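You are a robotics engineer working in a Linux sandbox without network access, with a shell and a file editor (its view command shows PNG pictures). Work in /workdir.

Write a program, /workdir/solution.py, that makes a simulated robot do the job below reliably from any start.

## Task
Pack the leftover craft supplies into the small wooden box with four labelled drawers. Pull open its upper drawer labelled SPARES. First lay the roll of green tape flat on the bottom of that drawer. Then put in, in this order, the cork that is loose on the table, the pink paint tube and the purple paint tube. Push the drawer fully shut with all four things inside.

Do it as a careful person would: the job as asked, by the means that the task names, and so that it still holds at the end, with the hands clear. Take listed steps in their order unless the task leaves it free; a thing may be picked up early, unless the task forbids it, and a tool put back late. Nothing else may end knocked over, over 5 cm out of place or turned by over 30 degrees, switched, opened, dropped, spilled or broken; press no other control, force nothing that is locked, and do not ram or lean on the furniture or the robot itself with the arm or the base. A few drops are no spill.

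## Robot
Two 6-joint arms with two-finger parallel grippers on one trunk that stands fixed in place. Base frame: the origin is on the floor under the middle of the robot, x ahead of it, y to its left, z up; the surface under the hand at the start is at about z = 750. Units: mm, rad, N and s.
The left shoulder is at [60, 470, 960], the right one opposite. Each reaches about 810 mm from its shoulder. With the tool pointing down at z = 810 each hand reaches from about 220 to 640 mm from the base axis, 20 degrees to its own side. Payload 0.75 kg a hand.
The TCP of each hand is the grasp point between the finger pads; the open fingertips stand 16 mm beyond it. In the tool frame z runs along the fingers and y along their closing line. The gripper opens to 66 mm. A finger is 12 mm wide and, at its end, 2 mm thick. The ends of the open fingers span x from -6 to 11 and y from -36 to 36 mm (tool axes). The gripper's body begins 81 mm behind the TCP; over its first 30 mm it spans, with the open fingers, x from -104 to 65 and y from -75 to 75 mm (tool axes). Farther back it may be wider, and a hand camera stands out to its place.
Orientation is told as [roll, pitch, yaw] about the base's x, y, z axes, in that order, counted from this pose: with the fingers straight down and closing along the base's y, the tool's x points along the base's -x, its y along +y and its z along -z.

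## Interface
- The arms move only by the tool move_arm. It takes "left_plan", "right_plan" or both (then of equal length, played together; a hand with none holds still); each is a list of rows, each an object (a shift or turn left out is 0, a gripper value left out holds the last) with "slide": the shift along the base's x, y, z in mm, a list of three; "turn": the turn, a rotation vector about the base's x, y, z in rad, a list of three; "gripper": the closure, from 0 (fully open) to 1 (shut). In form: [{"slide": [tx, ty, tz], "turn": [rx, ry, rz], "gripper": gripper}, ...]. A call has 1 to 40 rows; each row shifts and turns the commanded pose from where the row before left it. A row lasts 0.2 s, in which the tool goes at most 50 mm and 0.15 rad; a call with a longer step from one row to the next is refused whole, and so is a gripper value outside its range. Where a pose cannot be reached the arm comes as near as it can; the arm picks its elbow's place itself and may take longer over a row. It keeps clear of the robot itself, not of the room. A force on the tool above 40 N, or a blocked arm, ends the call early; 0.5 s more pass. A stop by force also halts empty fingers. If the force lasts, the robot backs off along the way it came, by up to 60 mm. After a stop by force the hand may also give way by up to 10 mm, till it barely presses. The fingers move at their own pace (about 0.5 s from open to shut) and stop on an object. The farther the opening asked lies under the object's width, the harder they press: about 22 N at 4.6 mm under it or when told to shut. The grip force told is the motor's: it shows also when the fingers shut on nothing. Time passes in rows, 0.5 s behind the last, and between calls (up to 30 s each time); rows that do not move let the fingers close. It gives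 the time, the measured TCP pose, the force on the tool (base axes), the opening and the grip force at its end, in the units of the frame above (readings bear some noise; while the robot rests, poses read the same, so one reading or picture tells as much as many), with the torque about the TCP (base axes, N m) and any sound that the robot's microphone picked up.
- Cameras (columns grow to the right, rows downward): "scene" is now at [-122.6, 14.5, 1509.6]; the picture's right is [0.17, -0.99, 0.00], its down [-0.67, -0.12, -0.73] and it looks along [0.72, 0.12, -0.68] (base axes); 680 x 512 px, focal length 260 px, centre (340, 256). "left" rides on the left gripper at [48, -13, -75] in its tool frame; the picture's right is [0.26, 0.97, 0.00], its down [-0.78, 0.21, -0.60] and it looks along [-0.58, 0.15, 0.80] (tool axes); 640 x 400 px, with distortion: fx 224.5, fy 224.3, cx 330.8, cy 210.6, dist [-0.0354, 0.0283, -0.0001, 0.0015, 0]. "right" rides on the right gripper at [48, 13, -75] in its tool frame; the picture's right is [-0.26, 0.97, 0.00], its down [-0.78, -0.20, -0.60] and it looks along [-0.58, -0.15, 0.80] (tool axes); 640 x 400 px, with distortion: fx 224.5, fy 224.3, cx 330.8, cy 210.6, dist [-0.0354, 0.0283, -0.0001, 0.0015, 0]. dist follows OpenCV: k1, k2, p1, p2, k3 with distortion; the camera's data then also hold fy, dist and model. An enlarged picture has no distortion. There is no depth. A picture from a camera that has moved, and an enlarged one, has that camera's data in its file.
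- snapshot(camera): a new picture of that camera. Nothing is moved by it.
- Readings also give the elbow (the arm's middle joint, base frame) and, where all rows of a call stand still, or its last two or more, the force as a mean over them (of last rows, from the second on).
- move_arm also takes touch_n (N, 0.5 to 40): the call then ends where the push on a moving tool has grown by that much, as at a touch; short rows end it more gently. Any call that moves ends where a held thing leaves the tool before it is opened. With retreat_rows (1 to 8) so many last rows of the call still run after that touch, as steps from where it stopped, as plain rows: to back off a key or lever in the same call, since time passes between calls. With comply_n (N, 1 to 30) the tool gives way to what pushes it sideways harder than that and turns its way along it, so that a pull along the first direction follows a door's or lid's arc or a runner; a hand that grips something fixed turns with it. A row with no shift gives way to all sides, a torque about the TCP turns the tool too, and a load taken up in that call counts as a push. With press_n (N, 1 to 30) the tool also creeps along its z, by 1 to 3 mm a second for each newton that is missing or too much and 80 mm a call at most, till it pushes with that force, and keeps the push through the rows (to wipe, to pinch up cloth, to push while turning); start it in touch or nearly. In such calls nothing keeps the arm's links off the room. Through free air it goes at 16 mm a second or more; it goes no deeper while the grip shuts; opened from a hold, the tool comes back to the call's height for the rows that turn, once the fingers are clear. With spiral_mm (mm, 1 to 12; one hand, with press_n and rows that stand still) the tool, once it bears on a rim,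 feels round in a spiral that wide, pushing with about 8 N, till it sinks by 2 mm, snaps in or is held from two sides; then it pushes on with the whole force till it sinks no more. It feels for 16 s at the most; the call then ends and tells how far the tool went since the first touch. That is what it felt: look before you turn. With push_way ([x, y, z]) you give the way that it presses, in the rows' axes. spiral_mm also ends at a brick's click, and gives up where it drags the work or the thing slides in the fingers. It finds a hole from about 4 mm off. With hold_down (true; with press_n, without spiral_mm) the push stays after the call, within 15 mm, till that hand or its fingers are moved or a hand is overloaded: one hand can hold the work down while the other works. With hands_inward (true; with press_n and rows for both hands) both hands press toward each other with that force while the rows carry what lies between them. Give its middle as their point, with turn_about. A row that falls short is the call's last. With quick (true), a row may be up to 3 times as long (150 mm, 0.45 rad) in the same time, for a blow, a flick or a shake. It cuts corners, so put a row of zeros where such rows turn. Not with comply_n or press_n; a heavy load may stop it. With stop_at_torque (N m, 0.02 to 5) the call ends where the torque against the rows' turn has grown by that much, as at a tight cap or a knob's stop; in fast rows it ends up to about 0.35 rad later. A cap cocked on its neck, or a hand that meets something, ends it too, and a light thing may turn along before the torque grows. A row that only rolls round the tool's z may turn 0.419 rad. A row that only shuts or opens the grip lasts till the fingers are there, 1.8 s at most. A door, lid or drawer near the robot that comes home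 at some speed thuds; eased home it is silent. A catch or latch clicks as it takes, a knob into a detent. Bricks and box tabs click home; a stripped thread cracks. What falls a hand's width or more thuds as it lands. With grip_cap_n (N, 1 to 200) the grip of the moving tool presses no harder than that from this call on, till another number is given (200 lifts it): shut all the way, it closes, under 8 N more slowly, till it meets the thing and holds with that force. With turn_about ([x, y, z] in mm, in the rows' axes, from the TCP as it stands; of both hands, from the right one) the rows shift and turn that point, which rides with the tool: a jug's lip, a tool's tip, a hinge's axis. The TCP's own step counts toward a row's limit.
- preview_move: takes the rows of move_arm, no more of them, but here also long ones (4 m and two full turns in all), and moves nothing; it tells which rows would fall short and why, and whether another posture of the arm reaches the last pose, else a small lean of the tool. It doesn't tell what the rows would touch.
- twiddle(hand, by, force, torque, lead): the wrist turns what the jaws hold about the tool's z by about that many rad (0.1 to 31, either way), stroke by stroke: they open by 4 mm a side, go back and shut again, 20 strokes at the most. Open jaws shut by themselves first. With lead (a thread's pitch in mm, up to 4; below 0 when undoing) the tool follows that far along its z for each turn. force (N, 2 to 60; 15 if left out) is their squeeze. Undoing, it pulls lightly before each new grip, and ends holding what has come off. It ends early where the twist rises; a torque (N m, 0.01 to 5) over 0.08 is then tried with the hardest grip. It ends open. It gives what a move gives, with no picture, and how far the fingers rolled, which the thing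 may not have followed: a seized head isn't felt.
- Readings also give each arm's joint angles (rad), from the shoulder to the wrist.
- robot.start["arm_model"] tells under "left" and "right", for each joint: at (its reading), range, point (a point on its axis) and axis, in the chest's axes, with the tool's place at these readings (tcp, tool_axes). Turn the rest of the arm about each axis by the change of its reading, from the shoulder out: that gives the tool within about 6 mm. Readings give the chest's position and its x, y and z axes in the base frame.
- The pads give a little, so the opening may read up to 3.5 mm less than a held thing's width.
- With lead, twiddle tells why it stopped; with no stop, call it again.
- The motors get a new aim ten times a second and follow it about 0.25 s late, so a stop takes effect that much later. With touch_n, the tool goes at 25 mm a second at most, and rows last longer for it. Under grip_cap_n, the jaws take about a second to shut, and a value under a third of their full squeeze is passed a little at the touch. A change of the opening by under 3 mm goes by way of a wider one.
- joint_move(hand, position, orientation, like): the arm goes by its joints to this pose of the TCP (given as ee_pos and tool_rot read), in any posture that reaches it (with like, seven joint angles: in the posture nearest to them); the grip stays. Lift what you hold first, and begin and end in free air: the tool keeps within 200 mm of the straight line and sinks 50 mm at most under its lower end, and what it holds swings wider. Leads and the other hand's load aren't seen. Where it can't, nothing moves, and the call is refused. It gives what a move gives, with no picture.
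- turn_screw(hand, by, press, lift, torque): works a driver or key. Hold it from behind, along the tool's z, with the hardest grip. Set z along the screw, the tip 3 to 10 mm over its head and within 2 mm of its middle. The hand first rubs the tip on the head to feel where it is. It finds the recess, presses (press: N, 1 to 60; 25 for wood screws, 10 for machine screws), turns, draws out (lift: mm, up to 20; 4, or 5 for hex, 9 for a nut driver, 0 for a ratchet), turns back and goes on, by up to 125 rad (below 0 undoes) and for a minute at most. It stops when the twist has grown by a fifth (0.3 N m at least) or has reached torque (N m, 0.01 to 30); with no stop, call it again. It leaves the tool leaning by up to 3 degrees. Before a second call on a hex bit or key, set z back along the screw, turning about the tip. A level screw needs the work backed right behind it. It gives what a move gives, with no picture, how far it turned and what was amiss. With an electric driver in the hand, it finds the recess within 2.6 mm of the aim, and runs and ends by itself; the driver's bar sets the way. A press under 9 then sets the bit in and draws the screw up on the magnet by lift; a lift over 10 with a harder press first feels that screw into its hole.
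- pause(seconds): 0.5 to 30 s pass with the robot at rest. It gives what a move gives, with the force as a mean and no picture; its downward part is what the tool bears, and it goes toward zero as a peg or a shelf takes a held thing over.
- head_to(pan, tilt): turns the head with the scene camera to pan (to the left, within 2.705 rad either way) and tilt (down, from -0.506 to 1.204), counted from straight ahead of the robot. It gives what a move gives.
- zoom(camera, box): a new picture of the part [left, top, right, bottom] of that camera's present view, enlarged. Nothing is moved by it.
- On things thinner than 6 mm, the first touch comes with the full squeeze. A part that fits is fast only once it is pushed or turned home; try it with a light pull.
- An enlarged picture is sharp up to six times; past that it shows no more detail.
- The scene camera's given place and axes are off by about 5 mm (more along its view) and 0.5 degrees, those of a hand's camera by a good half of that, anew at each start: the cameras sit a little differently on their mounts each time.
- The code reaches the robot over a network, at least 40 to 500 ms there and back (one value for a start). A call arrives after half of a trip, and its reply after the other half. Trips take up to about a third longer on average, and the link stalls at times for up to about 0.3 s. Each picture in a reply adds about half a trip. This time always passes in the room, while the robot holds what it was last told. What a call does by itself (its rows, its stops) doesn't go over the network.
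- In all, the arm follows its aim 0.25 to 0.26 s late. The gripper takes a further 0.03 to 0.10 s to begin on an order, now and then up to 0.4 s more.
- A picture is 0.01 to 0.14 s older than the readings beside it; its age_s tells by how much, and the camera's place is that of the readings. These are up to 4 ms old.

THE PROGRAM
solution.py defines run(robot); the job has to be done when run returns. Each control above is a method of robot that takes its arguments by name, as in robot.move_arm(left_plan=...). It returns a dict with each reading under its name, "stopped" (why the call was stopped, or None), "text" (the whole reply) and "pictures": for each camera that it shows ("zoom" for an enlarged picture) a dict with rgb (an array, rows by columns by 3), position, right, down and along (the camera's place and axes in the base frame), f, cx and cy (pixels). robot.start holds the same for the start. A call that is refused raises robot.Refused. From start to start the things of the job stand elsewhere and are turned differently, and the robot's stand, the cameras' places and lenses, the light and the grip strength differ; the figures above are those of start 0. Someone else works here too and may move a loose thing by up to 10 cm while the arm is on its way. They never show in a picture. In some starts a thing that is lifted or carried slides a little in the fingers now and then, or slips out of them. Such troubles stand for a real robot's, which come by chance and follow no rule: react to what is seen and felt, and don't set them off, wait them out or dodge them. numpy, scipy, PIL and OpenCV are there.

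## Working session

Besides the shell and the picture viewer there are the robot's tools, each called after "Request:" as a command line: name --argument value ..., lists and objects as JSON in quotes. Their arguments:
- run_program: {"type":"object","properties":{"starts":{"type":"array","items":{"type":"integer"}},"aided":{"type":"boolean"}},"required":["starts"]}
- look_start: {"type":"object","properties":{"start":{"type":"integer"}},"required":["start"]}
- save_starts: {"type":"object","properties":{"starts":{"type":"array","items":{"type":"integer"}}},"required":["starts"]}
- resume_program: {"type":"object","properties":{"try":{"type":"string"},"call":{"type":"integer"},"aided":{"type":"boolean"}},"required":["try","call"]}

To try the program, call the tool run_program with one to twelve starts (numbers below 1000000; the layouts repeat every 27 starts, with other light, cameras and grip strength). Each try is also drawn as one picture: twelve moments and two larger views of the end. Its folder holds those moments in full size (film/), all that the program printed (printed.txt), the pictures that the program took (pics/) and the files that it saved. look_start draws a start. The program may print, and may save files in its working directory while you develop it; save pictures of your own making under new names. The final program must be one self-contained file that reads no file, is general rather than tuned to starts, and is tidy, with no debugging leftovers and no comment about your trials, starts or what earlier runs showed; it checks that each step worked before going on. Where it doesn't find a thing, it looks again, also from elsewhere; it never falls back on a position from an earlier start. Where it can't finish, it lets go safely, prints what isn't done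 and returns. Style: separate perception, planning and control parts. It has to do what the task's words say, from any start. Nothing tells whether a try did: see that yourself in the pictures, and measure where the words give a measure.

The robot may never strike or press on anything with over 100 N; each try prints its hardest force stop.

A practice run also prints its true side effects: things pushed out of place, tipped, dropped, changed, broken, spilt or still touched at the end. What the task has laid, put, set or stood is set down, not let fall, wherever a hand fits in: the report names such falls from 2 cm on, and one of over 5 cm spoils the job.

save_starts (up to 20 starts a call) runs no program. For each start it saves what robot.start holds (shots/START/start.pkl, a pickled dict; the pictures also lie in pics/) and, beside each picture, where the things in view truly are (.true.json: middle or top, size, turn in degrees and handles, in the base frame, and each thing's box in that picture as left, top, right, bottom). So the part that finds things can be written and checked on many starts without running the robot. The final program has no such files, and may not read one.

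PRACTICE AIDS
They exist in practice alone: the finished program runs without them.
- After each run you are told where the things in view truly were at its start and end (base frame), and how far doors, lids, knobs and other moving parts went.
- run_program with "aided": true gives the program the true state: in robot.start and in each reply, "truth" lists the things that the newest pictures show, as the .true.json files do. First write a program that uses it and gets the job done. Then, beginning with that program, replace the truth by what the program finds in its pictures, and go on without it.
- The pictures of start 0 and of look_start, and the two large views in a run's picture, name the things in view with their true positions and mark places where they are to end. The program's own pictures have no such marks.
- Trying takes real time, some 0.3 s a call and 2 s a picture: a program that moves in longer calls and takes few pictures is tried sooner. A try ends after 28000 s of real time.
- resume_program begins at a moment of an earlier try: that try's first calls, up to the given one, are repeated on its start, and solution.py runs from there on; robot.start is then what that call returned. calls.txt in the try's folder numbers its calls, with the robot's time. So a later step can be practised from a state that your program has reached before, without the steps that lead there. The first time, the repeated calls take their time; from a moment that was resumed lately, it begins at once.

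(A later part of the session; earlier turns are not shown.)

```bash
            chest = search_chest(view, TABLE_LEVEL, (450, 550, 650), side, 250)
            if chest is not None and self.anchor_to(chest):
                return
        raise Failure("the chest was not found")

    def anchor_to(self, chest):
        view = self.eyes.zoom(apply(chest, (-30, 0, 90)), 200)
        view = view.placed(inv(chest) @ view.frame)
        view = view.placed(shifted(view.frame, -match_front(view, np.eye(4), 30, 30)[0]))
        fit = fit_camera(view, chest_outline(), pose(Z * CHEST_HEIGHT / 2),
                         np.array([10, 10, 10, deg(0.5), deg(0.5), deg(4)]), (8, 5, 3, 2))
        if fit is None or fit.share < 0.6:
            return False
        view = view.placed(fit.frame)
        cell = max(CELLS[CELLS[:, 1] > CHEST_HEIGHT / 2],
                   key=lambda cell: label_likeness(view, cell, self.LABEL))
        self.drawer, self.shut_reading = Drawer(cell, 0.0), drawer_travel(view, cell) or 0.0
        self.calibration.chest_guess, self.eyes.scene = chest, self.eyes.scene.placed(fit.frame)
        return True

    def track_chest(self):
        """Measures where the chest stands now and how far the drawer is out."""
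        view = self.eyes.zoom(np.array([-30, 0, 90]), 200)
        rest = copy.copy(view)
        rest.hide([box_corners(*Drawer(self.drawer.cell, DRAWER_TRAVEL).box())])
        spread = np.array([10, 10, 0.01, 1e-5, 1e-5, deg(3)])
        steps = np.arange(-20, 21.0)
        shift, _ = best_shift(rest, chest_outline(self.drawer.cell), grid(steps, steps, [0]), 2)
        fit = fit_camera(rest.placed(shifted(view.frame, -shift)), chest_outline(self.drawer.cell),
                         np.eye(4), spread, (6, 3, 2))
        if fit and fit.share > 0.6:
            motion = view.frame @ inv(fit.frame)
            self.calibration.follow_chest(motion)
            self.eyes.scene, view = self.eyes.scene.placed(fit.frame), view.placed(fit.frame)
        travel = drawer_travel(view, self.drawer.cell)
        if travel is None:
            raise Setback("the drawer's label is not in view")
        self.set_drawer(travel - self.shut_reading)

    def set_drawer(self, out):
        motion = pose(X * (self.drawer.out - out))
        self.packed = {name: thing.moved(motion) for name, thing in self.packed.items()}
        self.drawer = Drawer(self.drawer.cell, out)

    def hide_chest(self, view):
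        boxes = [CHEST_BOX, self.drawer.box()] + self.drawer.knobs()
        view.hide([np.maximum(box_corners(*box), (-999, -999, 0)) for box in boxes])

    def search_views(self, views):
        """The supplies that the views show on the table."""
        base = inv(self.calibration.base())

        def on_table(point):
            return 150 < apply(base, point)[0] and point[0] < 130 and abs(point[1]) < 600

        things = {}
        for view in views:
            self.hide_chest(view)
        for name in sorted(set(SUPPLIES) - set(self.packed), reverse=True):
            matches = [search_level(view, name, 0, view.on_level(view.centre, 0), on_table)
                       for view in views]
            best = max(filter(None, matches), key=lambda m: m.quality * m.in_view, default=None)
            if best and best.quality > self.SURE[name]:
                things[name] = best.thing
                for view in views:
                    view.hide([best.thing.points])
        return things

    def survey(self):
        """Parks the hands and looks the table over."""
        self.park()
        self.track_chest()
        base = self.calibration.base()
        views = [self.eyes.zoom(apply(base, (410, side, TABLE_LEVEL)), 310) for side in (260, -210)]
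        self.loose = self.search_views(views)
        self.covered = np.vstack([clutter(view) for view in views])

    def calibrate(self, arm):
        """Looks at the shut chest from several poses, to learn how the arm's readings err."""
        side, planner, good = np.sign(arm.kinematics.shoulder[1]), self.planner(arm.hand), 0
        for x, y, z, heading, lean, roll in ((-215, 110, 150, 0, 0, -20), (-155, 60, 100, -30, 20, -10),
                                             (-85, 0, 185, -45, 30, -40), (-105, 0, 125, 0, 50, 0),
                                             (-65, 0, 120, 0, 55, 0), (-60, 0, 130, -45, 30, -25)):
            rot = tool_rotation(*deg([heading * side, lean, roll * side]))
            target = planner.within_reach(pose((x, y * side + self.drawer.cell[0] / 2, z), rot))
            self.travel(arm, target)
            view, joints = self.eyes.from_hand(arm)
            if good < 2:
                view = view.placed(shifted(view.frame, -match_front(view, np.eye(4), 40, 30)[0]))
            spread = np.repeat((12, deg(3)) if good < 2 else (5, deg(1.5)), 3)
            fit = fit_camera(view, chest_outline(), view.frame, spread, (10, 6, 3, 2)[good > 1:])
            if fit and fit.share > 0.65:
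                self.calibration.add(arm.hand, joints, fit)
                good += 1
        if good < 3:
            raise Setback(f"the {arm.hand} hand does not see the chest well")

    def look_at(self, arm, thing):
        """Where a thing on the table is, as the hand sees it from nearby."""
        view, _ = self.eyes.from_hand(arm)
        self.hide_chest(view)
        found = fit_thing([view], thing, pose(thing.frame[:3, 3]),
                          (10, 10, 0, 0, 0, 0 if thing.body.round else 0.2))
        if found.quality < 0.85 * self.SURE[thing.body.name] or found.in_view < 0.4:
            raise Setback(f"the {thing.body.name} is no longer where it was")
        return found.thing

    def look_in_hand(self, arm, held):
        """How a thing lies in the fingers now."""
        self.check_hold(arm, held.body)
        view, joints = self.eyes.from_hand(arm)
        view = view.placed(inv(self.calibration.tool(arm.hand, joints)) @ view.frame)
        found = fit_thing([view], held, pose(PAD), (12, 3, 12, 0.15, 0.5, 0.15), stiffness=3)
        sure = found.quality > 0.8 * self.SURE[held.body.name] and found.in_view > 0.25
        return found.thing if sure else held

    def look_in_drawer(self, arm, thing):
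        """Where a thing has come to rest in the drawer, or None if it is not seen there."""
        planner = self.planner(arm.hand)
        above = np.array([-45, self.drawer.cell[0], self.drawer.rim + 45])
        heading = planner.heading_to(above)
        rot = tool_rotation(heading, deg(40), heading - np.sign(heading) * deg(150))
        self.check(arm.set_opening(FULL_OPENING))
        self.travel(arm, planner.within_reach(pose(above, rot)))
        view, _ = self.eyes.from_hand(arm)
        return thing

    # ---- handling ----

    def check_hold(self, arm, body):
        if not 0.5 * body.width < arm.opening < 1.6 * body.width + 3:
            raise Setback(f"the {body.name} is not in the fingers")

    def slide_drawer(self, out):
        """Takes the drawer by its knob and moves it till it is out so far."""
        grips = {hand: self.planner(hand).knob_grip() for hand in HANDS}
        hand = min(grips, key=lambda hand: grips[hand][1])
        arm, grip = self.arms[hand], grips[hand][0]
        self.travel(arm, grip @ pose(-Z * 45))
        self.check(arm.set_opening(38))
        self.check(arm.settle(grip @ pose(-Z * 14)))
        self.check(arm.go(grip, 5))
        self.check(arm.set_opening(0))
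        if not 1.2 * KNOB_RADIUS < arm.opening < 2.3 * KNOB_RADIUS:
            raise Setback("the fingers missed the knob")
        grip, start = arm.tool, self.drawer.out
        for stage, step in ((out + np.sign(start - out) * min(10, abs(start - out) / 2), 6), (out, 2)):
            stopped = arm.go(shifted(grip, X * (start - stage)), step, free=False)
            self.set_drawer(start + grip[0, 3] - arm.tool[0, 3])
            self.check(stopped)
        self.check(arm.set_opening(38))
        self.check(arm.go(arm.tool @ pose(-Z * 45), 12))

    def take(self, arm, plan):
        """Picks a thing up from the table. Returns it as it lies in the tool frame."""
        thing, reach = plan.thing, inv(plan.grasp)
        self.travel(arm, thing.frame @ reach @ pose(-Z * Planner.APPROACH))
        self.check(arm.set_opening(FULL_OPENING))
        thing = self.look_at(arm, thing)
        self.check(arm.set_opening(thing.body.gape))
        self.check(arm.settle(thing.frame @ reach @ pose(-Z * 32)))
        thing = self.look_at(arm, thing)
        target = thing.frame @ reach
        self.check(arm.go(target @ pose(-Z * 14), 8))
        self.check(arm.go(target, 5, free=False))
        if arm.tool[2, 3] - target[2, 3] > 1.5:
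            self.check(arm.go(shifted(target, -Z * 2), 3, free=False))
        held = thing.moved(inv(arm.tool))
        self.check(arm.set_opening(0))
        self.check_hold(arm, thing.body)
        del self.loose[thing.body.name]
        self.check(arm.go(shifted(target @ pose(-Z * 20), Z * 15), 8, free=False))
        self.check_hold(arm, thing.body)
        return held

    def set_aside(self, arm, held, goal):
        self.travel(arm, shifted(goal @ inv(held.frame), Z * 45), held)
        held = self.look_in_hand(arm, held)
        target = goal @ inv(held.frame)
        self.check(arm.go(shifted(target, Z * 12), 10))
        self.check(arm.go(target, 4, free=False))
        self.check(arm.set_opening(held.body.gape))
        self.check(arm.go(target @ pose(-Z * Planner.APPROACH), 12))

    def stow(self, arm, held):
        """Sets a held thing down in the drawer."""
        name, body = held.body.name, held.body
        planner = self.planner(arm.hand)
        place = planner.place(body, held.frame)
        for _ in range(3):
            self.travel(arm, shifted(place.tool, place.way * Planner.ENTRY), held)
            before, held = held, self.look_in_hand(arm, held)
            if np.abs(held.points - before.points).max() < 2:
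                break
            place = planner.place(body, held.frame)
        for rise in (66, 40, 14):
            self.check(arm.go(shifted(place.tool, place.way * rise), 7))
        self.check(arm.go(place.tool, 3.5, free=False))
        released = held.moved(arm.tool)
        self.check(arm.set_opening(body.loose))
        self.check(arm.go(shifted(place.tool, place.way * 20), 4, free=False))
        self.check(arm.go(shifted(place.tool, place.way * Planner.ENTRY), 10))
        yaw = np.arctan2(released.frame[1, 0], released.frame[0, 0])
        level = place.tool @ held.frame
        resting = Thing(body, flat_pose(*released.frame[:2, 3], level[2, 3] - place.fall, yaw))
        self.packed[name] = resting
        self.packed[name] = self.look_in_drawer(arm, resting)

    def recover(self):
        """Lets go and brings the hands into free air."""
        for arm in self.arms.values():
            arm.set_opening(min(FULL_OPENING, arm.opening + 8))
            if arm.tool[2, 3] < 200:
                arm.go(shifted(arm.tool @ pose(-Z * 40), Z * 30), 8, free=False)

    # ---- the steps ----

    def retry(self, step, *arguments):
        """Repeats a step until it reports that its aim is met."""
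        for _ in range(self.ATTEMPTS):
            try:
                if step(*arguments):
                    return
            except Setback as setback:
                print("trying again:", setback)
                self.recover()
        raise Failure("too many setbacks")

    def open_drawer(self):
        self.survey()
        if self.drawer.out > DRAWER_TRAVEL - 4:
            return True
        self.slide_drawer(DRAWER_TRAVEL - 0.5)
        return False

    def shut_drawer(self):
        self.park()
        self.track_chest()
        if self.drawer.out < 0.8:
            return True
        self.slide_drawer(-2)
        return False

    def pack(self, name):
        self.retry(self.open_drawer)
        if name not in self.loose:
            raise Setback(f"the {name} was not found")
        plan = plan_move([self.planner(hand, name) for hand in HANDS], self.loose[name])
        if plan is None:
            raise Failure(f"the {name} is out of reach")
        arm = self.arms[plan.hand]
        held = self.take(arm, plan)
        if plan.aside is not None:
            self.set_aside(arm, held, plan.aside)
            return False
        self.stow(arm, held)
        return True

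    def work(self):
        self.find_chest()
        for arm in self.arms.values():
            self.calibrate(arm)
            self.park()
        for name in SUPPLIES:
            self.retry(self.pack, name)
        self.retry(self.shut_drawer)


def run(robot):
    packer = Packer(robot)
    try:
        packer.work()
    except (Failure, Setback) as problem:
        print("not done:", problem)
E
cat > lib/trace.py <<'E'

import pickle,time,sys
np.set_printoptions(precision=1,suppress=True,linewidth=250)
LOG=[]; TXT=open('trace.txt','w'); P={}; NC=[0]
def say(*a): print(NC[0],*a,file=TXT,flush=True)
def wrap(cls,name,after):
    f=getattr(cls,name) if cls else globals()[name]
    def g(*a,**k):
        r=f(*a,**k); after(r,*a,**k); return r
    setattr(cls,name,g) if cls else globals().__setitem__(name,g)
def caller():
    f=sys._getframe(); n=[]
    while f:
        if isinstance(f.f_locals.get('self'),Packer) and f.f_code.co_name not in('retry','work','check','<listcomp>','<dictcomp>'): n.append(f.f_code.co_name)
        f=f.f_back
    return '<'.join(n[:2])
def tw(F): t=untwist(F); return np.r_[t[:3],np.degrees(t[3:])]
def st(th): return None if th is None else (th.body.name,SUPPLIES[th.body.name].index(th.body),th.frame)
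def keep(v,cam):
    p=P['p']; LOG.append(dict(n=NC[0],tag=caller(),cam=cam,rgb=cv2.imencode('.png',v.rgb)[1],pic={k:x for k,x in P['pic'].items() if k!='rgb'},frame=v.frame,tools={h:a.tool for h,a in p.arms.items()},open={h:a.opening for h,a in p.arms.items()},base=p.calibration.base(),drawer=p.drawer and tuple(p.drawer),truth=P.get('truth'),fits=[],packed=[st(t) for t in p.packed.values()],joints={h:a.joints for h,a in p.arms.items()},mounts=p.calibration.mounts))
def on_call(r,s,control,**k):
    NC[0]+=1
    if r.get('pictures'): P['pic']=list(r['pictures'].values())[0]
    P['truth']=r.get('truth')
    t=r.get('text','')
    if r.get('stopped'): say('STOPPED',r['stopped']); print(NC[0],'STOPPED',caller(),r['stopped'])
    for l in t.splitlines():
        if any(w in l.lower() for w in('sound','thud','click','heard','short')): say('TEXT',l[:200])
wrap(Link,'call',on_call)
wrap(Packer,'__init__',lambda r,s,robot:P.__setitem__('p',s))
wrap(Eyes,'zoom',lambda r,s,*a:keep(r,'zoom')); wrap(Eyes,'from_hand',lambda r,s,arm:keep(r[0],arm.hand))
def on_follow(r,s,poses,free=True):
    T=np.asarray(poses)[-1]; e=s.tool
    say(caller(),s.hand[0],len(poses),T[:3,3],'err',e[:3,3]-T[:3,3],'%.1f'%np.degrees(angle_between(e,T)),'F',s.link.readings[s.hand+'_force'],'w',s.opening,'el %.2f'%s.joints[2],r or '')
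wrap(Arm,'follow',on_follow)
wrap(Arm,'set_opening',lambda r,s,o,**k:say(caller(),'opening',round(o,1),'->',s.opening,'tcp',s.tool[:3,3]))
def on_add(r,s,h,q,f): say('sight',h,'%.2f'%f.share,'res',tw(inv(f.frame)@s.camera(h,q)))
wrap(Calibration,'add',on_add)
wrap(Calibration,'follow_chest',lambda r,s,m:say('chest moved',tw(m),'total',tw(s.motion)))
wrap(Packer,'track_chest',lambda r,s:say('drawer out %.1f'%s.drawer.out))
wrap(Packer,'search_views',lambda r,s,v:say('loose',{n:t.frame[:3,3] for n,t in r.items()}))
wrap(None,'search_level',lambda r,v,n,*a:say('  search',n,r and (r.thing.frame[:3,3],SUPPLIES[n].index(r.thing.body),'%.2f %.2f'%(r.quality,r.in_view))))
def on_fit(r,views,thing,*a,**k):
    c=caller()
    if 'search' in c: return
    say('  fit',c,thing.body.name,'moved',r.thing.frame[:3,3]-thing.frame[:3,3],np.degrees(rotvec(r.thing.frame[:3,:3]@thing.frame[:3,:3].T)),'%.2f %.2f'%(r.quality,r.in_view))
    LOG[-1]['fits'].append((st(thing),st(r.thing),r.quality,r.in_view,views[0].frame))
wrap(None,'fit_thing',on_fit)
wrap(None,'plan_move',lambda r,pl,th:say('PLAN',th.body.name,r and (r.hand,'%.1f'%r.cost,'aside' if r.aside is not None else '','lean %.0f'%np.degrees(np.arccos(-r.grasp[2,2])))))
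wrap(Planner,'place',lambda r,s,b,g:say('PLACE',b.name,'cost %.1f clear %.1f fall %.1f'%(r.cost,r.clearance,r.fall),'at',(r.tool@g)[:3,3],'ypr',Rotation.from_matrix((r.tool@g)[:3,:3]).as_euler('ZYX',degrees=True),'way',r.way))
_run=run
def run(robot):
    t=time.time()
    try: _run(robot)
    finally:
        pickle.dump(LOG,open('log.pkl','wb')); print('real %.0f s, cpu %.0f s'%(time.time()-t,time.process_time()))
E
lib/mk.sh lib/trace.py; python3 -c "import solution"; rm -f trace.txt; python3 -m pyflakes solution.py 2>/dev/null | head
```

```text
(no output)
```

Request:
run_program --starts '[8]' --aided true

```text
start 8: the program ran to its end; ended at 15 s after 13 calls; force stops 0; side effects: none; picture: runs/012_start8/film.png
truly, at the start (base frame, mm): spares drawer middle [544.0, -1.0, 867.0], slid to 0.0 (shut 0.0, open 95.0); insulating tape middle [326.0, 160.0, 759.0], turned 12.0 degrees; bottle cork middle [414.0, 161.0, 766.0], turned 160.0 degrees; pink paint tube middle [434.0, -149.0, 754.0], turned -90.0 degrees; purple paint tube middle [403.0, -240.0, 755.0], turned -90.0 degrees; tubes drawer middle [544.0, 101.0, 867.0], slid to 0.0 (shut 0.0, open 95.0); pink paint tube cap middle [390.0, -149.0, 757.0], turned -90.0 degrees; purple paint tube cap middle [359.0, -240.0, 758.0], turned -90.0 degrees; mini drawer chest middle [550.0, 50.0, 835.0], turned -90.0 degrees; corks drawer middle [544.0, 101.0, 785.0], slid to 0.0 (shut 0.0, open 95.0); kitchen scale tare button middle [472.0, 270.0, 769.0], slid to -0.0 (shut 0.0, open 2.0); sticks drawer middle [544.0, -1.0, 785.0], slid to 0.0 (shut 0.0, open 95.0)
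truly, at the end (base frame, mm): spares drawer middle [544.0, -1.0, 867.0], slid to 0.0 (shut 0.0, open 95.0); insulating tape middle [326.0, 160.0, 759.0], turned 12.0 degrees; bottle cork middle [414.0, 161.0, 766.0], turned 160.0 degrees; pink paint tube middle [434.0, -149.0, 754.0], turned -90.0 degrees; purple paint tube middle [403.0, -240.0, 755.0], turned -90.0 degrees; yellow sand jar middle [575.0, -385.0, 789.0], turned -98.0 degrees; yellow sand jar lid middle [495.0, -325.0, 755.0], turned -90.0 degrees; purple paint tube cap middle [359.0, -240.0, 758.0], turned -90.0 degrees; kitchen scale tare button middle [472.0, 270.0, 769.0], slid to -0.0 (shut 0.0, open 2.0); plate middle [604.0, -593.0, 761.0], turned -90.0 degrees
truly, parts that move: spares drawer slides from 0 (shut) to 95 (open) mm: 0 at the start, 0 to 0 on the way, 0 at the end; tubes drawer slides from 0 (shut) to 95 (open) mm: 0 at the start, 0 to 0 on the way, 0 at the end; corks drawer slides from 0 (shut) to 95 (open) mm: 0 at the start, 0 to 0 on the way, 0 at the end; kitchen scale tare button slides from 0 (shut) to 2 (open) mm: -0 at the start, -0 to -0 on the way, -0 at the end; sticks drawer slides from 0 (shut) to 95 (open) mm: 0 at the start, 0 to 0 on the way, 0 at the end
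not done: the chest was not found
real 37 s, cpu 2 s
```

```bash
cd /workdir && ls runs | tail -5 && wc -l src/*.py && cat src/a_geometry.py src/b_models.py
```

```text
008_start9
009_start5
010_start1
011_start1
012_start8
  171 src/a_geometry.py
  130 src/b_models.py
  270 src/c_vision.py
   56 src/d_calibration.py
  134 src/e_supplies.py
  272 src/g_planning.py
  135 src/h_control.py
  336 src/k_task.py
 1504 total
"""Packs tape, a cork and two paint tubes into the SPARES drawer of a small wooden chest.

Lengths are in mm, angles in rad, and poses are 4 x 4 matrices. The world frame is where the
chest is first seen: its origin lies on the table under the middle of the chest's front, x points
into the chest, y to the left and z up.
"""
import copy
import itertools
from collections import namedtuple

import cv2
import numpy as np
from scipy.optimize import differential_evolution, least_squares
from scipy.spatial.transform import Rotation

# =================================================================================================
# Geometry
# =================================================================================================

X, Y, Z = np.eye(3)
TOOL_DOWN = np.diag([-1.0, 1.0, -1.0])
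HANDS = ("left", "right")
deg = np.radians
norm = np.linalg.norm


def unit(v):
    return v / np.maximum(norm(v, axis=-1, keepdims=True), 1e-9)


def turn(vector):
    flat = Rotation.from_rotvec(np.reshape(vector, (-1, 3))).as_matrix()
    return flat.reshape(np.shape(vector) + (3,))


def rotvec(rot):
    return Rotation.from_matrix(rot).as_rotvec()


def pose(at=(0, 0, 0), rot=np.eye(3)):
    at, rot = np.asarray(at, float), np.asarray(rot, float)
    out = np.zeros(np.broadcast_shapes(at.shape[:-1], rot.shape[:-2]) + (4, 4))
    out[..., :3, :3], out[..., :3, 3], out[..., 3, 3] = rot, at, 1
    return out


def inv(frame):
    return np.linalg.inv(frame)


def apply(frame, points):
    """Points (n x 3, or one) of one frame or of a stack of frames, told in the parent frame."""
    points = np.asarray(points, float)
    origin = frame[..., :3, 3] if points.ndim == 1 else frame[..., None, :3, 3]
    return points @ np.swapaxes(frame[..., :3, :3], -1, -2) + origin


def twist(six):
    return pose(six[..., :3], turn(six[..., 3:]))


def untwist(frame):
    return np.concatenate([frame[..., :3, 3], rotvec(frame[..., :3, :3])], -1)


def flat_pose(x, y, z, yaw):
    return pose((x, y, z), turn(Z * yaw))


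def shifted(frame, by):
    return pose(by) @ frame


def angle_between(a, b):
    return norm(rotvec(b[..., :3, :3] @ np.swapaxes(a[..., :3, :3], -1, -2)), axis=-1)


def interpolate(a, b, step, swing):
    """Poses from just after a up to b, at most step (mm) and swing (rad) apart."""
    shift, spin = b[:3, 3] - a[:3, 3], rotvec(b[:3, :3] @ a[:3, :3].T)
    count = int(max(1, np.ceil(norm(shift) / step), np.ceil(norm(spin) / swing)))
    share = np.arange(1, count + 1)[:, None] / count
    return pose(a[:3, 3] + share * shift, turn(share * spin) @ a[:3, :3])


def tool_rotation(heading, lean, roll):
    """Fingers rolled about the vertical, then leaned so that they point toward the heading."""
    heading, lean, roll = np.broadcast_arrays(heading, lean, roll)
    hinge = np.stack([np.sin(heading), -np.cos(heading), 0 * heading], -1)
    return turn(hinge * lean[..., None]) @ turn(roll[..., None] * Z) @ TOOL_DOWN


def grid(*axes):
    return np.array(list(itertools.product(*axes)), float)


def box_corners(low, high):
    return grid(*zip(low, high))


def circle(radius, height, count=24, radius_y=None):
    angle = np.arange(count) * 2 * np.pi / count
    radius_y = radius if radius_y is None else radius_y
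    return np.stack([radius * np.cos(angle), radius_y * np.sin(angle), 0 * angle + height], -1)


def minimise(cost, bounds, population, rounds, seed=0):
    """Searches within bounds for the least of a cost that takes one row for each variable."""
    low, high = np.array(bounds, float).T
    found = differential_evolution(
        lambda shares: cost(low[:, None] + shares * (high - low)[:, None]), [(0, 1)] * len(low),
        strategy="randtobest1bin", popsize=population // len(low), maxiter=rounds,
        mutation=(0.4, 0.9), recombination=0.9, tol=0, atol=0.05, seed=seed, polish=False,
        vectorized=True, updating="deferred")
    return low + found.x * (high - low), found.fun


class Kinematics:
    """A six-joint arm: waist, shoulder, elbow, forearm roll, wrist pitch and tool roll."""

    ELBOW_OFFSET = np.arctan2(60, 300)

    def __init__(self, model, chest_position):
        points = np.array(model["point"])
        self.shoulder = points[1] + chest_position
        self.upper = norm(points[3] - points[1])
        self.fore = norm(points[5] - points[3])
        self.hand = norm(np.array(model["tcp"]) - points[5])
        self.limits = np.array(model["range"])[[0, 1, 3, 4, 5, 6]]

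    @staticmethod
    def _about(axis, angle):
        return turn(np.asarray(angle)[..., None] * axis)

    def links(self, q):
        """Elbow and wrist positions and the tool pose."""
        waist = self._about(Z, q[..., 0])
        upper = waist @ self._about(Y, q[..., 1] + self.ELBOW_OFFSET)
        fore = waist @ self._about(Y, q[..., 1] + q[..., 2])
        elbow = self.shoulder + upper[..., 2] * self.upper
        wrist = elbow + fore[..., 2] * self.fore
        rot = (fore @ self._about(Z, q[..., 3]) @ self._about(Y, q[..., 4])
               @ self._about(Z, q[..., 5]))
        return elbow, wrist, pose(wrist + rot[..., 2] * self.hand, rot)

    def forward(self, q):
        return self.links(q)[2]

    def inverse(self, tool):
        """Joint angles with the elbow up; a pose out of reach gives a straight elbow."""
        wrist = tool[..., :3, 3] - tool[..., :3, 2] * self.hand - self.shoulder
        span, a, b = norm(wrist, axis=-1), self.upper, self.fore
        waist = np.arctan2(wrist[..., 1], wrist[..., 0])
        slope = np.arctan2(np.hypot(wrist[..., 0], wrist[..., 1]), wrist[..., 2])
        rise = np.arccos(np.clip((a * a + span ** 2 - b * b) / (2 * a * span), -1, 1))
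        bend = np.arccos(np.clip((span ** 2 - a * a - b * b) / (2 * a * b), -1, 1))
        fore = self._about(Z, waist) @ self._about(Y, slope - rise + bend)
        m = np.swapaxes(fore, -1, -2) @ tool[..., :3, :3]
        return np.stack([waist, slope - rise - self.ELBOW_OFFSET, bend + self.ELBOW_OFFSET,
                         np.arctan2(m[..., 1, 2], m[..., 0, 2]),
                         np.arccos(np.clip(m[..., 2, 2], -1, 1)),
                         np.arctan2(m[..., 2, 1], -m[..., 2, 0])], -1)

    def gravity_load(self, q):
        """Rough torques (N m) that the links' weight puts on the shoulder and the elbow."""
        elbow, wrist, tool = self.links(q)
        outward = np.array([np.cos(q[0]), np.sin(q[0]), 0])
        forearm = 0.74 * 0.63 * (wrist - elbow) + 0.72 * (0.62 * wrist + 0.38 * tool[:3, 3] - elbow)
        upper = 1.98 * (elbow - self.shoulder)
        return 9.81e-3 * (upper + forearm) @ outward, 9.81e-3 * forearm @ outward


# =================================================================================================
# Shapes of the chest, the supplies and the gripper
# =================================================================================================

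TABLE_LEVEL = 750.0
CHEST_HALF_WIDTH, CHEST_DEPTH, CHEST_HEIGHT = 105, 140, 170
CHEST_BOX = ((0, -CHEST_HALF_WIDTH, -20), (CHEST_DEPTH, CHEST_HALF_WIDTH, CHEST_HEIGHT))
CELLS = grid((51, -51), (126, 44))
CELL_HALF, FRONT_HALF = np.array([48.0, 38.0]), np.array([45.0, 35.3])
LABEL_SHIFT, LABEL_HALF = np.array([0, 18.5]), np.array([23.1, 7.2])
KNOB_OUT, KNOB_DROP, KNOB_RADIUS = 16.0, 9.5, 9.0
DRAWER_LENGTH, DRAWER_WALL, DRAWER_TRAVEL = 128.0, 3.3, 95.0


class Drawer(namedtuple("Drawer", "cell out")):
    """The drawer in a cell (y, z) of the chest, pulled out by some way."""

    def box(self, inset=0.0):
        return (np.append(-self.out, self.cell - FRONT_HALF) + inset,
                np.append(DRAWER_LENGTH - self.out, self.cell + FRONT_HALF) - inset)

    @property
    def floor(self):
        return self.box(DRAWER_WALL)[0][2]

    @property
    def rim(self):
        return self.box()[1][2]

    @property
    def knob(self):
        return np.array([-self.out - KNOB_OUT, self.cell[0], self.cell[1] - KNOB_DROP])

    def knobs(self):
        """Boxes around all four knobs with their stems."""
        balls = [Drawer(cell, self.out * np.allclose(cell, self.cell)).knob for cell in CELLS]
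        return [(ball - KNOB_RADIUS, ball + KNOB_RADIUS + X * KNOB_OUT) for ball in balls]

    def holds(self, points):
        low, high = self.box()
        return np.all((points > low) & (points < high), axis=-1)


class Body:
    """A supply in one of the postures in which it rests: z is up, the origin is its middle.

    It is lofted through elliptic sections (place on its axis, two radii). The fingers pinch it
    along y, anywhere between two points, with their tips between two heights over the ground.
    """

    def __init__(self, name, sections, pitch, width, pinch, tip_heights, hole=0.0):
        self.name, self.width, self.hole = name, width, hole
        self.sections, self.posture = np.array(sections, float), turn(Y * deg(pitch))
        self.pinch, self.tip_heights = np.array(pinch, float), tip_heights
        self.gape, self.loose = 42.0 if hole else width + 20, width + 7
        self.round = pitch % 180 == 0
        self.points = self.loft(9, 24 if hole else 8)
        self.height = -self.loft(1, 24)[:, 2].min()

    def ring(self, place, count=24, scale=1.0):
        radii = [np.interp(place, self.sections[:, 0], self.sections[:, k]) for k in (1, 2)]
        return circle(radii[0] * scale, place, count, radii[1] * scale) @ self.posture.T

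    def loft(self, spacing, count, scale=1.0, span=None):
        first, last = span or self.sections[[0, -1], 0]
        places = np.linspace(first, last, int((last - first) / spacing) + 2)
        return np.vstack([self.ring(place, count, scale) for place in places])

    def filling(self):
        inner = self.hole / self.sections[0, 1]
        return np.vstack([self.loft(1.5, 120, scale) for scale in np.linspace(inner, 1, 10)])


def tube_body(name, length, cap, barrel, crimp):
    end = length / 2
    sections = [(-end, cap, cap), (11 - end, cap, cap), (14.5 - end, barrel, barrel),
                (-4, 0.8 * barrel, 1.13 * barrel), (end - 5.5, 0.8, crimp), (end, 0.8, crimp)]
    return Body(name, sections, 94, 2.1 * barrel, [(-27, 0), (-4, 0)], (-0.5, -0.5))


CORK_SECTIONS = [(-16, 8.3, 8.3), (16, 10.7, 10.7)]
SUPPLIES = {
    "tape": [Body("tape", [(-9.5, 31, 31), (9.5, 31, 31)], 0, 13.5, [(0, 24.2)] * 2, (3, 6), 17.5)],
    "cork": [Body("cork", CORK_SECTIONS, 0, 21, [(0, 0)] * 2, (12, 17)),
             Body("cork", CORK_SECTIONS, 85.7, 20, [(0, 0)] * 2, (1.5, 1.5)),
             Body("cork", CORK_SECTIONS, 180, 19, [(0, 0)] * 2, (12, 17))],
    "pink tube": [tube_body("pink tube", 95, 5.5, 6.6, 9.5)],
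    "purple tube": [tube_body("purple tube", 97, 6.5, 7.7, 11)],
}


class Thing(namedtuple("Thing", "body frame")):
    @property
    def points(self):
        return apply(self.frame, self.body.points)

    def moved(self, frame):
        return Thing(self.body, frame @ self.frame)


FULL_OPENING = 66.0
PAD = np.array([3.5, 0, 9.0])
# Sections of a finger: z, least and most x, least and most y outward from the pad.
FINGER = np.array([(16, -1, 8.4, 0, 2), (0, -7, 12.5, 0, 8.8), (-38, -21, 22, 4, 25),
                   (-53, -28, 26, 6, 27), (-78, -28, 26, 6, 27)])
GRIPPER_BOXES = [((-38, -76, -105), (30, 76, -78)), ((36, -26, -97), (65, 26, -72)),
                 ((-115, -23, -145), (-40, 23, -97)), ((-40, -38, -235), (30, 38, -105))]


def finger_edges(opening, depths=FINGER[:, 0]):
    """Points on the long edges of the fingers, by finger and depth (tool z)."""
    bounds = np.array([np.interp(depths, FINGER[::-1, 0], FINGER[::-1, k]) for k in range(5)])
    edges = np.stack([bounds[[i, j, 0]].T for i in (1, 2) for j in (3, 4)], 1) + Y * opening / 2
    return np.stack([edges, edges * [1, -1, 1]])


def finger_points(opening):
    return finger_edges(opening, np.linspace(16, -78, 22)).reshape(-1, 3)


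def edge_points(low, high, spacing):
    """Points on the edges of a box, but for those of its back."""
    lattice = grid(*[np.linspace(a, b, int((b - a) / spacing) + 2) for a, b in zip(low, high)])
    on_edge = np.sum((lattice == low) | (lattice == high), axis=1) >= 2
    return lattice[on_edge & (lattice[:, 2] > low[2])]


HOUSING = np.vstack([edge_points(*box, spacing) for box, spacing in zip(GRIPPER_BOXES, (8, 7, 9, 35))])
```

```bash
cd /workdir && cat src/c_vision.py src/d_calibration.py
```

```text
# =================================================================================================
# Perception: pictures and edge fitting
# =================================================================================================

class View:
    """A picture with its lens and the camera's pose.

    Its tones are the logarithms of the brightness, of red over green and of green over blue.
    """

    def __init__(self, picture):
        axes = np.column_stack([picture["right"], picture["down"], picture["along"]])
        self.frame = pose(picture["position"], Rotation.from_matrix(axes).as_matrix())
        self.rgb = np.ascontiguousarray(picture["rgb"])
        self.focal = np.array([picture["f"], picture.get("fy", picture["f"])])
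        self.centre = np.array([picture["cx"], picture["cy"]])
        self.dist = np.array(picture["dist"], float) if "dist" in picture else np.zeros(5)
        self.size = np.array(self.rgb.shape[1::-1])
        self.hidden = np.zeros(self.rgb.shape[:2], np.uint8)
        luma = self.rgb @ np.array([0.35, 0.5, 0.15], np.float32)
        self.light = np.log(cv2.GaussianBlur(luma, (0, 0), 0.7) + 15)
        logs = np.log(cv2.GaussianBlur(self.rgb.astype(np.float32), (0, 0), 0.8) + 12)
        self.tones = np.dstack([self.light, -np.diff(logs, axis=2)])

    def placed(self, frame):
        other = copy.copy(self)
        other.frame = frame
        return other

    def project(self, points):
        """Pixels of points; those beside or behind the camera land far outside the picture."""
        local = (np.asarray(points, float) - self.frame[:3, 3]) @ self.frame[:3, :3]
        depth = np.maximum(local[..., 2], 0.4 * norm(local[..., :2], axis=-1) + 1e-6)
        x, y = local[..., 0] / depth, local[..., 1] / depth
        k1, k2, p1, p2, k3 = self.dist
        r2 = x * x + y * y
        gain = 1 + r2 * (k1 + r2 * (k2 + r2 * k3))
        bent = np.stack([x * gain + 2 * p1 * x * y + p2 * (r2 + 2 * x * x),
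                         y * gain + p1 * (r2 + 2 * y * y) + 2 * p2 * x * y], -1)
        return self.centre + self.focal * bent

    def scale_at(self, point):
        """Pixels to the mm at a point."""
        return self.focal[0] / max((point - self.frame[:3, 3]) @ self.frame[:3, 2], 20)

    def on_level(self, pixel, height):
        """Where the ray through a pixel meets the level plane at that height."""
        flat = ((np.asarray(pixel, float) - self.centre) / self.focal).reshape(1, 1, 2)
        ray = self.frame[:3, :3] @ np.append(cv2.undistortPoints(flat, np.eye(3), self.dist), 1)
        return self.frame[:3, 3] + ray * (height - self.frame[2, 3]) / ray[2]

    def shows(self, pixels, border=4):
        inside = np.all((pixels >= border) & (pixels < self.size - border), axis=-1)
        return inside & (sample(self.hidden, pixels, cv2.INTER_NEAREST) == 0)

    def hide(self, solids, margin=4):
        """Marks the pixels covered by convex solids as telling nothing."""
        cover = np.zeros_like(self.hidden)
        for corners in solids:
            cv2.fillConvexPoly(cover, cv2.convexHull(self.project(corners).astype(np.int32)), 1)
        kernel = np.ones((2 * margin + 1,) * 2, np.uint8)
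        self.hidden = self.hidden | cv2.dilate(cover, kernel)

    def rectify(self, image, origin, across, down, shape):
        """The image as it lies on a plane, and where on that plane it is known."""
        rows, columns = np.indices(shape)[..., None]
        pixels = self.project(origin + columns * across + rows * down).astype(np.float32)
        return cv2.remap(image, pixels, None, cv2.INTER_LINEAR), self.shows(pixels, 1)


def sample(image, pixels, mode=cv2.INTER_LINEAR):
    table = np.ascontiguousarray(pixels, np.float32).reshape(len(pixels), -1, 2)
    values = cv2.remap(image, table, None, mode, borderMode=cv2.BORDER_REPLICATE)
    return values.reshape(pixels.shape[:-1] + image.shape[2:])


class Outline(namedtuple("Outline", "points along brighter")):
    """Points on edges, each with the edge's direction and the way to its brighter side."""

    @classmethod
    def line(cls, start, end, brighter, spacing=4.0):
        start, end = np.array(start, float), np.array(end, float)
        count = max(2, int(norm(end - start) / spacing))
        points = start + (np.arange(count)[:, None] + 0.5) / count * (end - start)
        return cls(points, np.tile(unit(end - start), (count, 1)), np.tile(brighter, (count, 1)))

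    @classmethod
    def join(cls, outlines):
        return cls(*map(np.concatenate, zip(*outlines)))

    def moved(self, frame):
        rot = frame[:3, :3].T
        return Outline(apply(frame, self.points), self.along @ rot, self.brighter @ rot)

    def seen_by(self, view):
        """Pixels of the points, and unit normals there that point to the brighter side."""
        pixels = view.project(self.points)
        normals = unit((view.project(self.points + self.along) - pixels)[:, ::-1] * [1, -1])
        side = np.sum(normals * (view.project(self.points + self.brighter) - pixels), axis=1)
        return pixels, normals * np.sign(side)[:, None]


def contrast(view, pixels, normals, reach=1.0):
    return (sample(view.light, pixels + normals * reach)
            - sample(view.light, pixels - normals * reach))


def best_shift(view, outline, shifts, reach):
    """The shift of an outline that suits the picture best, and its mean contrast there."""
    normals = outline.seen_by(view)[1]
    pixels = view.project(outline.points + shifts[:, None])
    steps = np.clip(contrast(view, pixels, normals, reach), -0.4, 0.4) * view.shows(pixels)
    scores = steps.mean(axis=1)
    return shifts[scores.argmax()], scores.max()


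Fit = namedtuple("Fit", "frame covariance share")


def fit_camera(view, outline, pivot, spread, radii):
    """Twists a camera about a pivot frame, within a spread, until an outline lies on edges."""
    def moved(change):
        return view.placed(pivot @ twist(change) @ inv(pivot) @ view.frame)

    change = np.zeros(6)
    for radius in radii:
        placed = moved(change)
        pixels, normals = outline.seen_by(placed)
        offsets = np.arange(-radius, radius + 0.1, 0.25)
        profile = contrast(view, pixels[:, None] + normals[:, None] * offsets[:, None],
                           normals[:, None], 0.75)
        peak = profile.argmax(axis=1)
        visible = view.shows(pixels)
        found = visible & (profile.max(axis=1) > 0.06) & (peak > 0) & (peak < len(offsets) - 1)
        if found.sum() < 25:
            return None
        targets = (pixels + normals * offsets[peak][:, None])[found]

        def misfit(change):
            seen = moved(change).project(outline.points[found])
            return np.sum((seen - targets) * normals[found], axis=1) / 0.5

        solved = least_squares(lambda c: np.append(misfit(c), c / spread), change,
                               loss="soft_l1", x_scale=spread)
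        change = solved.x
    matched = np.sum(np.abs(misfit(change)) < 2.5)
    return Fit(moved(change).frame, 4 * inv(solved.jac.T @ solved.jac), matched / visible.sum())


# =================================================================================================
# Perception: the fingers and the chest
# =================================================================================================

def finger_outline(opening):
    lines = []
    for side in (np.array([1, 1, 1]), np.array([1, -1, 1])):
        def at(x, y, z):
            return np.array([x, opening / 2 + y, z]) * side
        lines += [Outline.line(at(0.2, 0, 16), at(6.9, 0, 16), Z, 1.1),
                  Outline.line(at(-2.2, 0.3, 13), at(-14.6, 3.7, -22), -X, 3),
                  Outline.line(at(9.1, 4.4, 12), at(15.4, 16.8, -19), X, 3)]
    return Outline.join(lines)


def find_mount(view, opening):
    """Where a hand camera truly sits in the tool frame, from how it sees the fingers."""
    outline = finger_outline(opening)
    steps = np.arange(-9, 9.1, 1.5)
    shift, _ = best_shift(view, outline, grid(steps, steps, steps), 2.5)
    view = view.placed(shifted(view.frame, -shift))
    fit = fit_camera(view, outline, view.frame, np.repeat([4, deg(0.2)], 3), (4, 2, 2))
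    return fit.frame if fit and fit.share > 0.6 else None


def panel_outline(centre, half_size, sense):
    """The border of a rectangle on the chest's front; with sense 1 it is brighter inside."""
    (y, z), (wide, high) = centre, half_size
    lines = []
    for s in (-1, 1):
        lines += [Outline.line((0, y + s * wide, z - high + 2), (0, y + s * wide, z + high - 2),
                               -s * sense * Y, min(6, high / 3)),
                  Outline.line((0, y - wide + 2, z + s * high), (0, y + wide - 2, z + s * high),
                               -s * sense * Z, 6)]
    return Outline.join(lines)


def drawer_outline(cell):
    return Outline.join([panel_outline(cell, FRONT_HALF, 1),
                         panel_outline(cell + LABEL_SHIFT, LABEL_HALF, 1)])


def chest_outline(without=None):
    cells = [cell for cell in CELLS if without is None or not np.allclose(cell, without)]
    return Outline.join([drawer_outline(cell) for cell in cells]
                        + [panel_outline(cell, CELL_HALF, -1) for cell in cells])


def front_pattern():
    """A sketch of the chest's front at 1 px a mm: dark gaps, light labels and dark knobs."""
    z, y = np.mgrid[CHEST_HEIGHT:0:-1, CHEST_HALF_WIDTH:-CHEST_HALF_WIDTH:-1]
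    pattern = np.zeros(y.shape, np.float32)
    for cell in CELLS:
        for centre, half, tone in ((cell, CELL_HALF, -1), (cell, FRONT_HALF, 0),
                                   (cell + LABEL_SHIFT, LABEL_HALF, 0.35)):
            pattern[(abs(y - centre[0]) < half[0]) & (abs(z - centre[1]) < half[1])] = tone
    return band_pass(pattern, np.ones(pattern.shape, bool))


def band_pass(image, known):
    weight = known.astype(np.float32)

    def blur(sigma):
        return (cv2.GaussianBlur(image * weight, (0, 0), sigma)
                / (cv2.GaussianBlur(weight, (0, 0), sigma) + 1e-3))

    return (blur(1.8) - blur(7)) * weight


def match_front(view, chest, reach_y, reach_z):
    """How far off a supposed pose, in the plane of its front, the chest shows; and how clearly."""
    corner = apply(chest, (0, CHEST_HALF_WIDTH + reach_y, CHEST_HEIGHT + reach_z))
    shape = (CHEST_HEIGHT + 2 * reach_z, 2 * (CHEST_HALF_WIDTH + reach_y))
    flat = band_pass(*view.rectify(view.light, corner, -chest[:3, 1], -Z, shape))
    scores = cv2.matchTemplate(flat, front_pattern(), cv2.TM_CCORR_NORMED)
    row, column = np.unravel_index(scores.argmax(), scores.shape)
    return chest[:3, 1] * (reach_y - column) + Z * (reach_z - row), scores.max()


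def search_chest(view, level, depths, side, reach):
    """The rough pose of the chest on a table at that level, or None."""
    best, best_score = None, 0.25
    for x, yaw in grid(depths, deg([0, -12, 12, -24, 24])):
        guess = flat_pose(x, side, level, yaw)
        shift, score = match_front(view, guess, reach, 30)
        if score > best_score:
            middle = guess[:3, 3] + shift + Z * CHEST_HEIGHT / 2
            foot = view.on_level(view.project(middle), level + CHEST_HEIGHT / 2)
            best, best_score = flat_pose(foot[0], foot[1], level, yaw), score
    return best


def drawer_travel(view, cell):
    """How far a drawer is out, by its label, or None. A label lower down can look alike."""
    outline = panel_outline(cell + LABEL_SHIFT, LABEL_HALF, 1)
    matches = [best_shift(view, outline, np.outer(np.arange(low, low + 35, 0.2), -X), 1.2)
               for low in (-5, 30, 65)]
    wanted = max(0.06, 0.7 * max(score for _, score in matches))
    return next((-shift[0] for shift, score in matches if score >= wanted), None)


def lettering(ink):
    """The inked part of a picture, stretched to a standard size."""
    rows, columns = np.nonzero(ink > 0.5 * ink.max())
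    word = ink[rows.min():rows.max() + 1, columns.min():columns.max() + 1].astype(np.float32)
    word = cv2.GaussianBlur(cv2.resize(word, (120, 24), interpolation=cv2.INTER_AREA), (0, 0), 1.5)
    return (word - word.mean()) / (word.std() + 1e-6)


def label_likeness(view, cell, word):
    """How much the label of a drawer looks like a word (up to 1)."""
    half = LABEL_HALF - 1.7
    corner = np.append(0, cell + LABEL_SHIFT + half)
    shape = (int(8 * half[1]), int(8 * half[0]))
    label, _ = view.rectify(view.light, corner, -Y / 4, -Z / 4, shape)
    printed = np.zeros((90, 60 * len(word)), np.uint8)
    cv2.putText(printed, word, (10, 65), cv2.FONT_HERSHEY_SIMPLEX, 2, 255, 7)
    ink = np.maximum(np.percentile(label, 85) - label, 0) + 1e-6
    return float(np.mean(lettering(ink) * lettering(printed)))


# =================================================================================================
# Perception: calibration of the arms
# =================================================================================================

class Calibration:
    """Ties the arms' readings to the world, from hand pictures of the chest.

    The unknowns are the chest's pose in the base frame, and for each arm an offset of every joint
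    and a small twist of its camera about the fingertips.
    """

    ARM_SPREAD = np.concatenate([deg([0.6, 0.4, 0.5, 1.6, 1.1, 1.8]), [0.4] * 3, deg([0.25] * 3)])
    SPREAD = np.concatenate([[12, 12, 0.7, deg(2)], ARM_SPREAD, ARM_SPREAD])
    SCATTER = np.diag(np.repeat([0.5, deg(0.12)], 3) ** 2)

    def __init__(self, kinematics, mounts):
        self.kinematics, self.mounts = kinematics, mounts
        self.chest_guess, self.motion = np.eye(4), np.eye(4)
        self.values = np.zeros(len(self.SPREAD))
        self.sightings = []

    def base(self):
        return inv(self.chest_guess @ flat_pose(*self.values[:4]) @ self.motion)

    def _arm(self, hand):
        return self.values[4:].reshape(2, 2, 6)[HANDS.index(hand)]

    def tool(self, hand, joints):
        return self.base() @ self.kinematics[hand].forward(joints + self._arm(hand)[0])

    def camera(self, hand, joints):
        return self.tool(hand, joints) @ twist(self._arm(hand)[1]) @ self.mounts[hand]

    def joints(self, hand, tool):
        """The joint readings at which the tool truly has that pose."""
        return self.kinematics[hand].inverse(inv(self.base()) @ tool) - self._arm(hand)[0]

    def add(self, hand, joints, fit):
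        weight = np.linalg.cholesky(inv(fit.covariance + self.SCATTER)).T
        self.sightings.append((hand, joints, fit.frame, weight))
        self.values = least_squares(self._misfit, self.values, x_scale=self.SPREAD,
                                    loss="soft_l1", f_scale=2).x

    def follow_chest(self, motion):
        """Makes the chest's new pose, told in the world frame so far, the world frame."""
        self.motion = self.motion @ motion
        self.sightings = [(hand, joints, inv(motion) @ seen, weight)
                          for hand, joints, seen, weight in self.sightings]

    def _misfit(self, values):
        self.values = values
        return np.concatenate([values / self.SPREAD] + [
            weight @ untwist(inv(seen) @ self.camera(hand, joints))
            for hand, joints, seen, weight in self.sightings])
```

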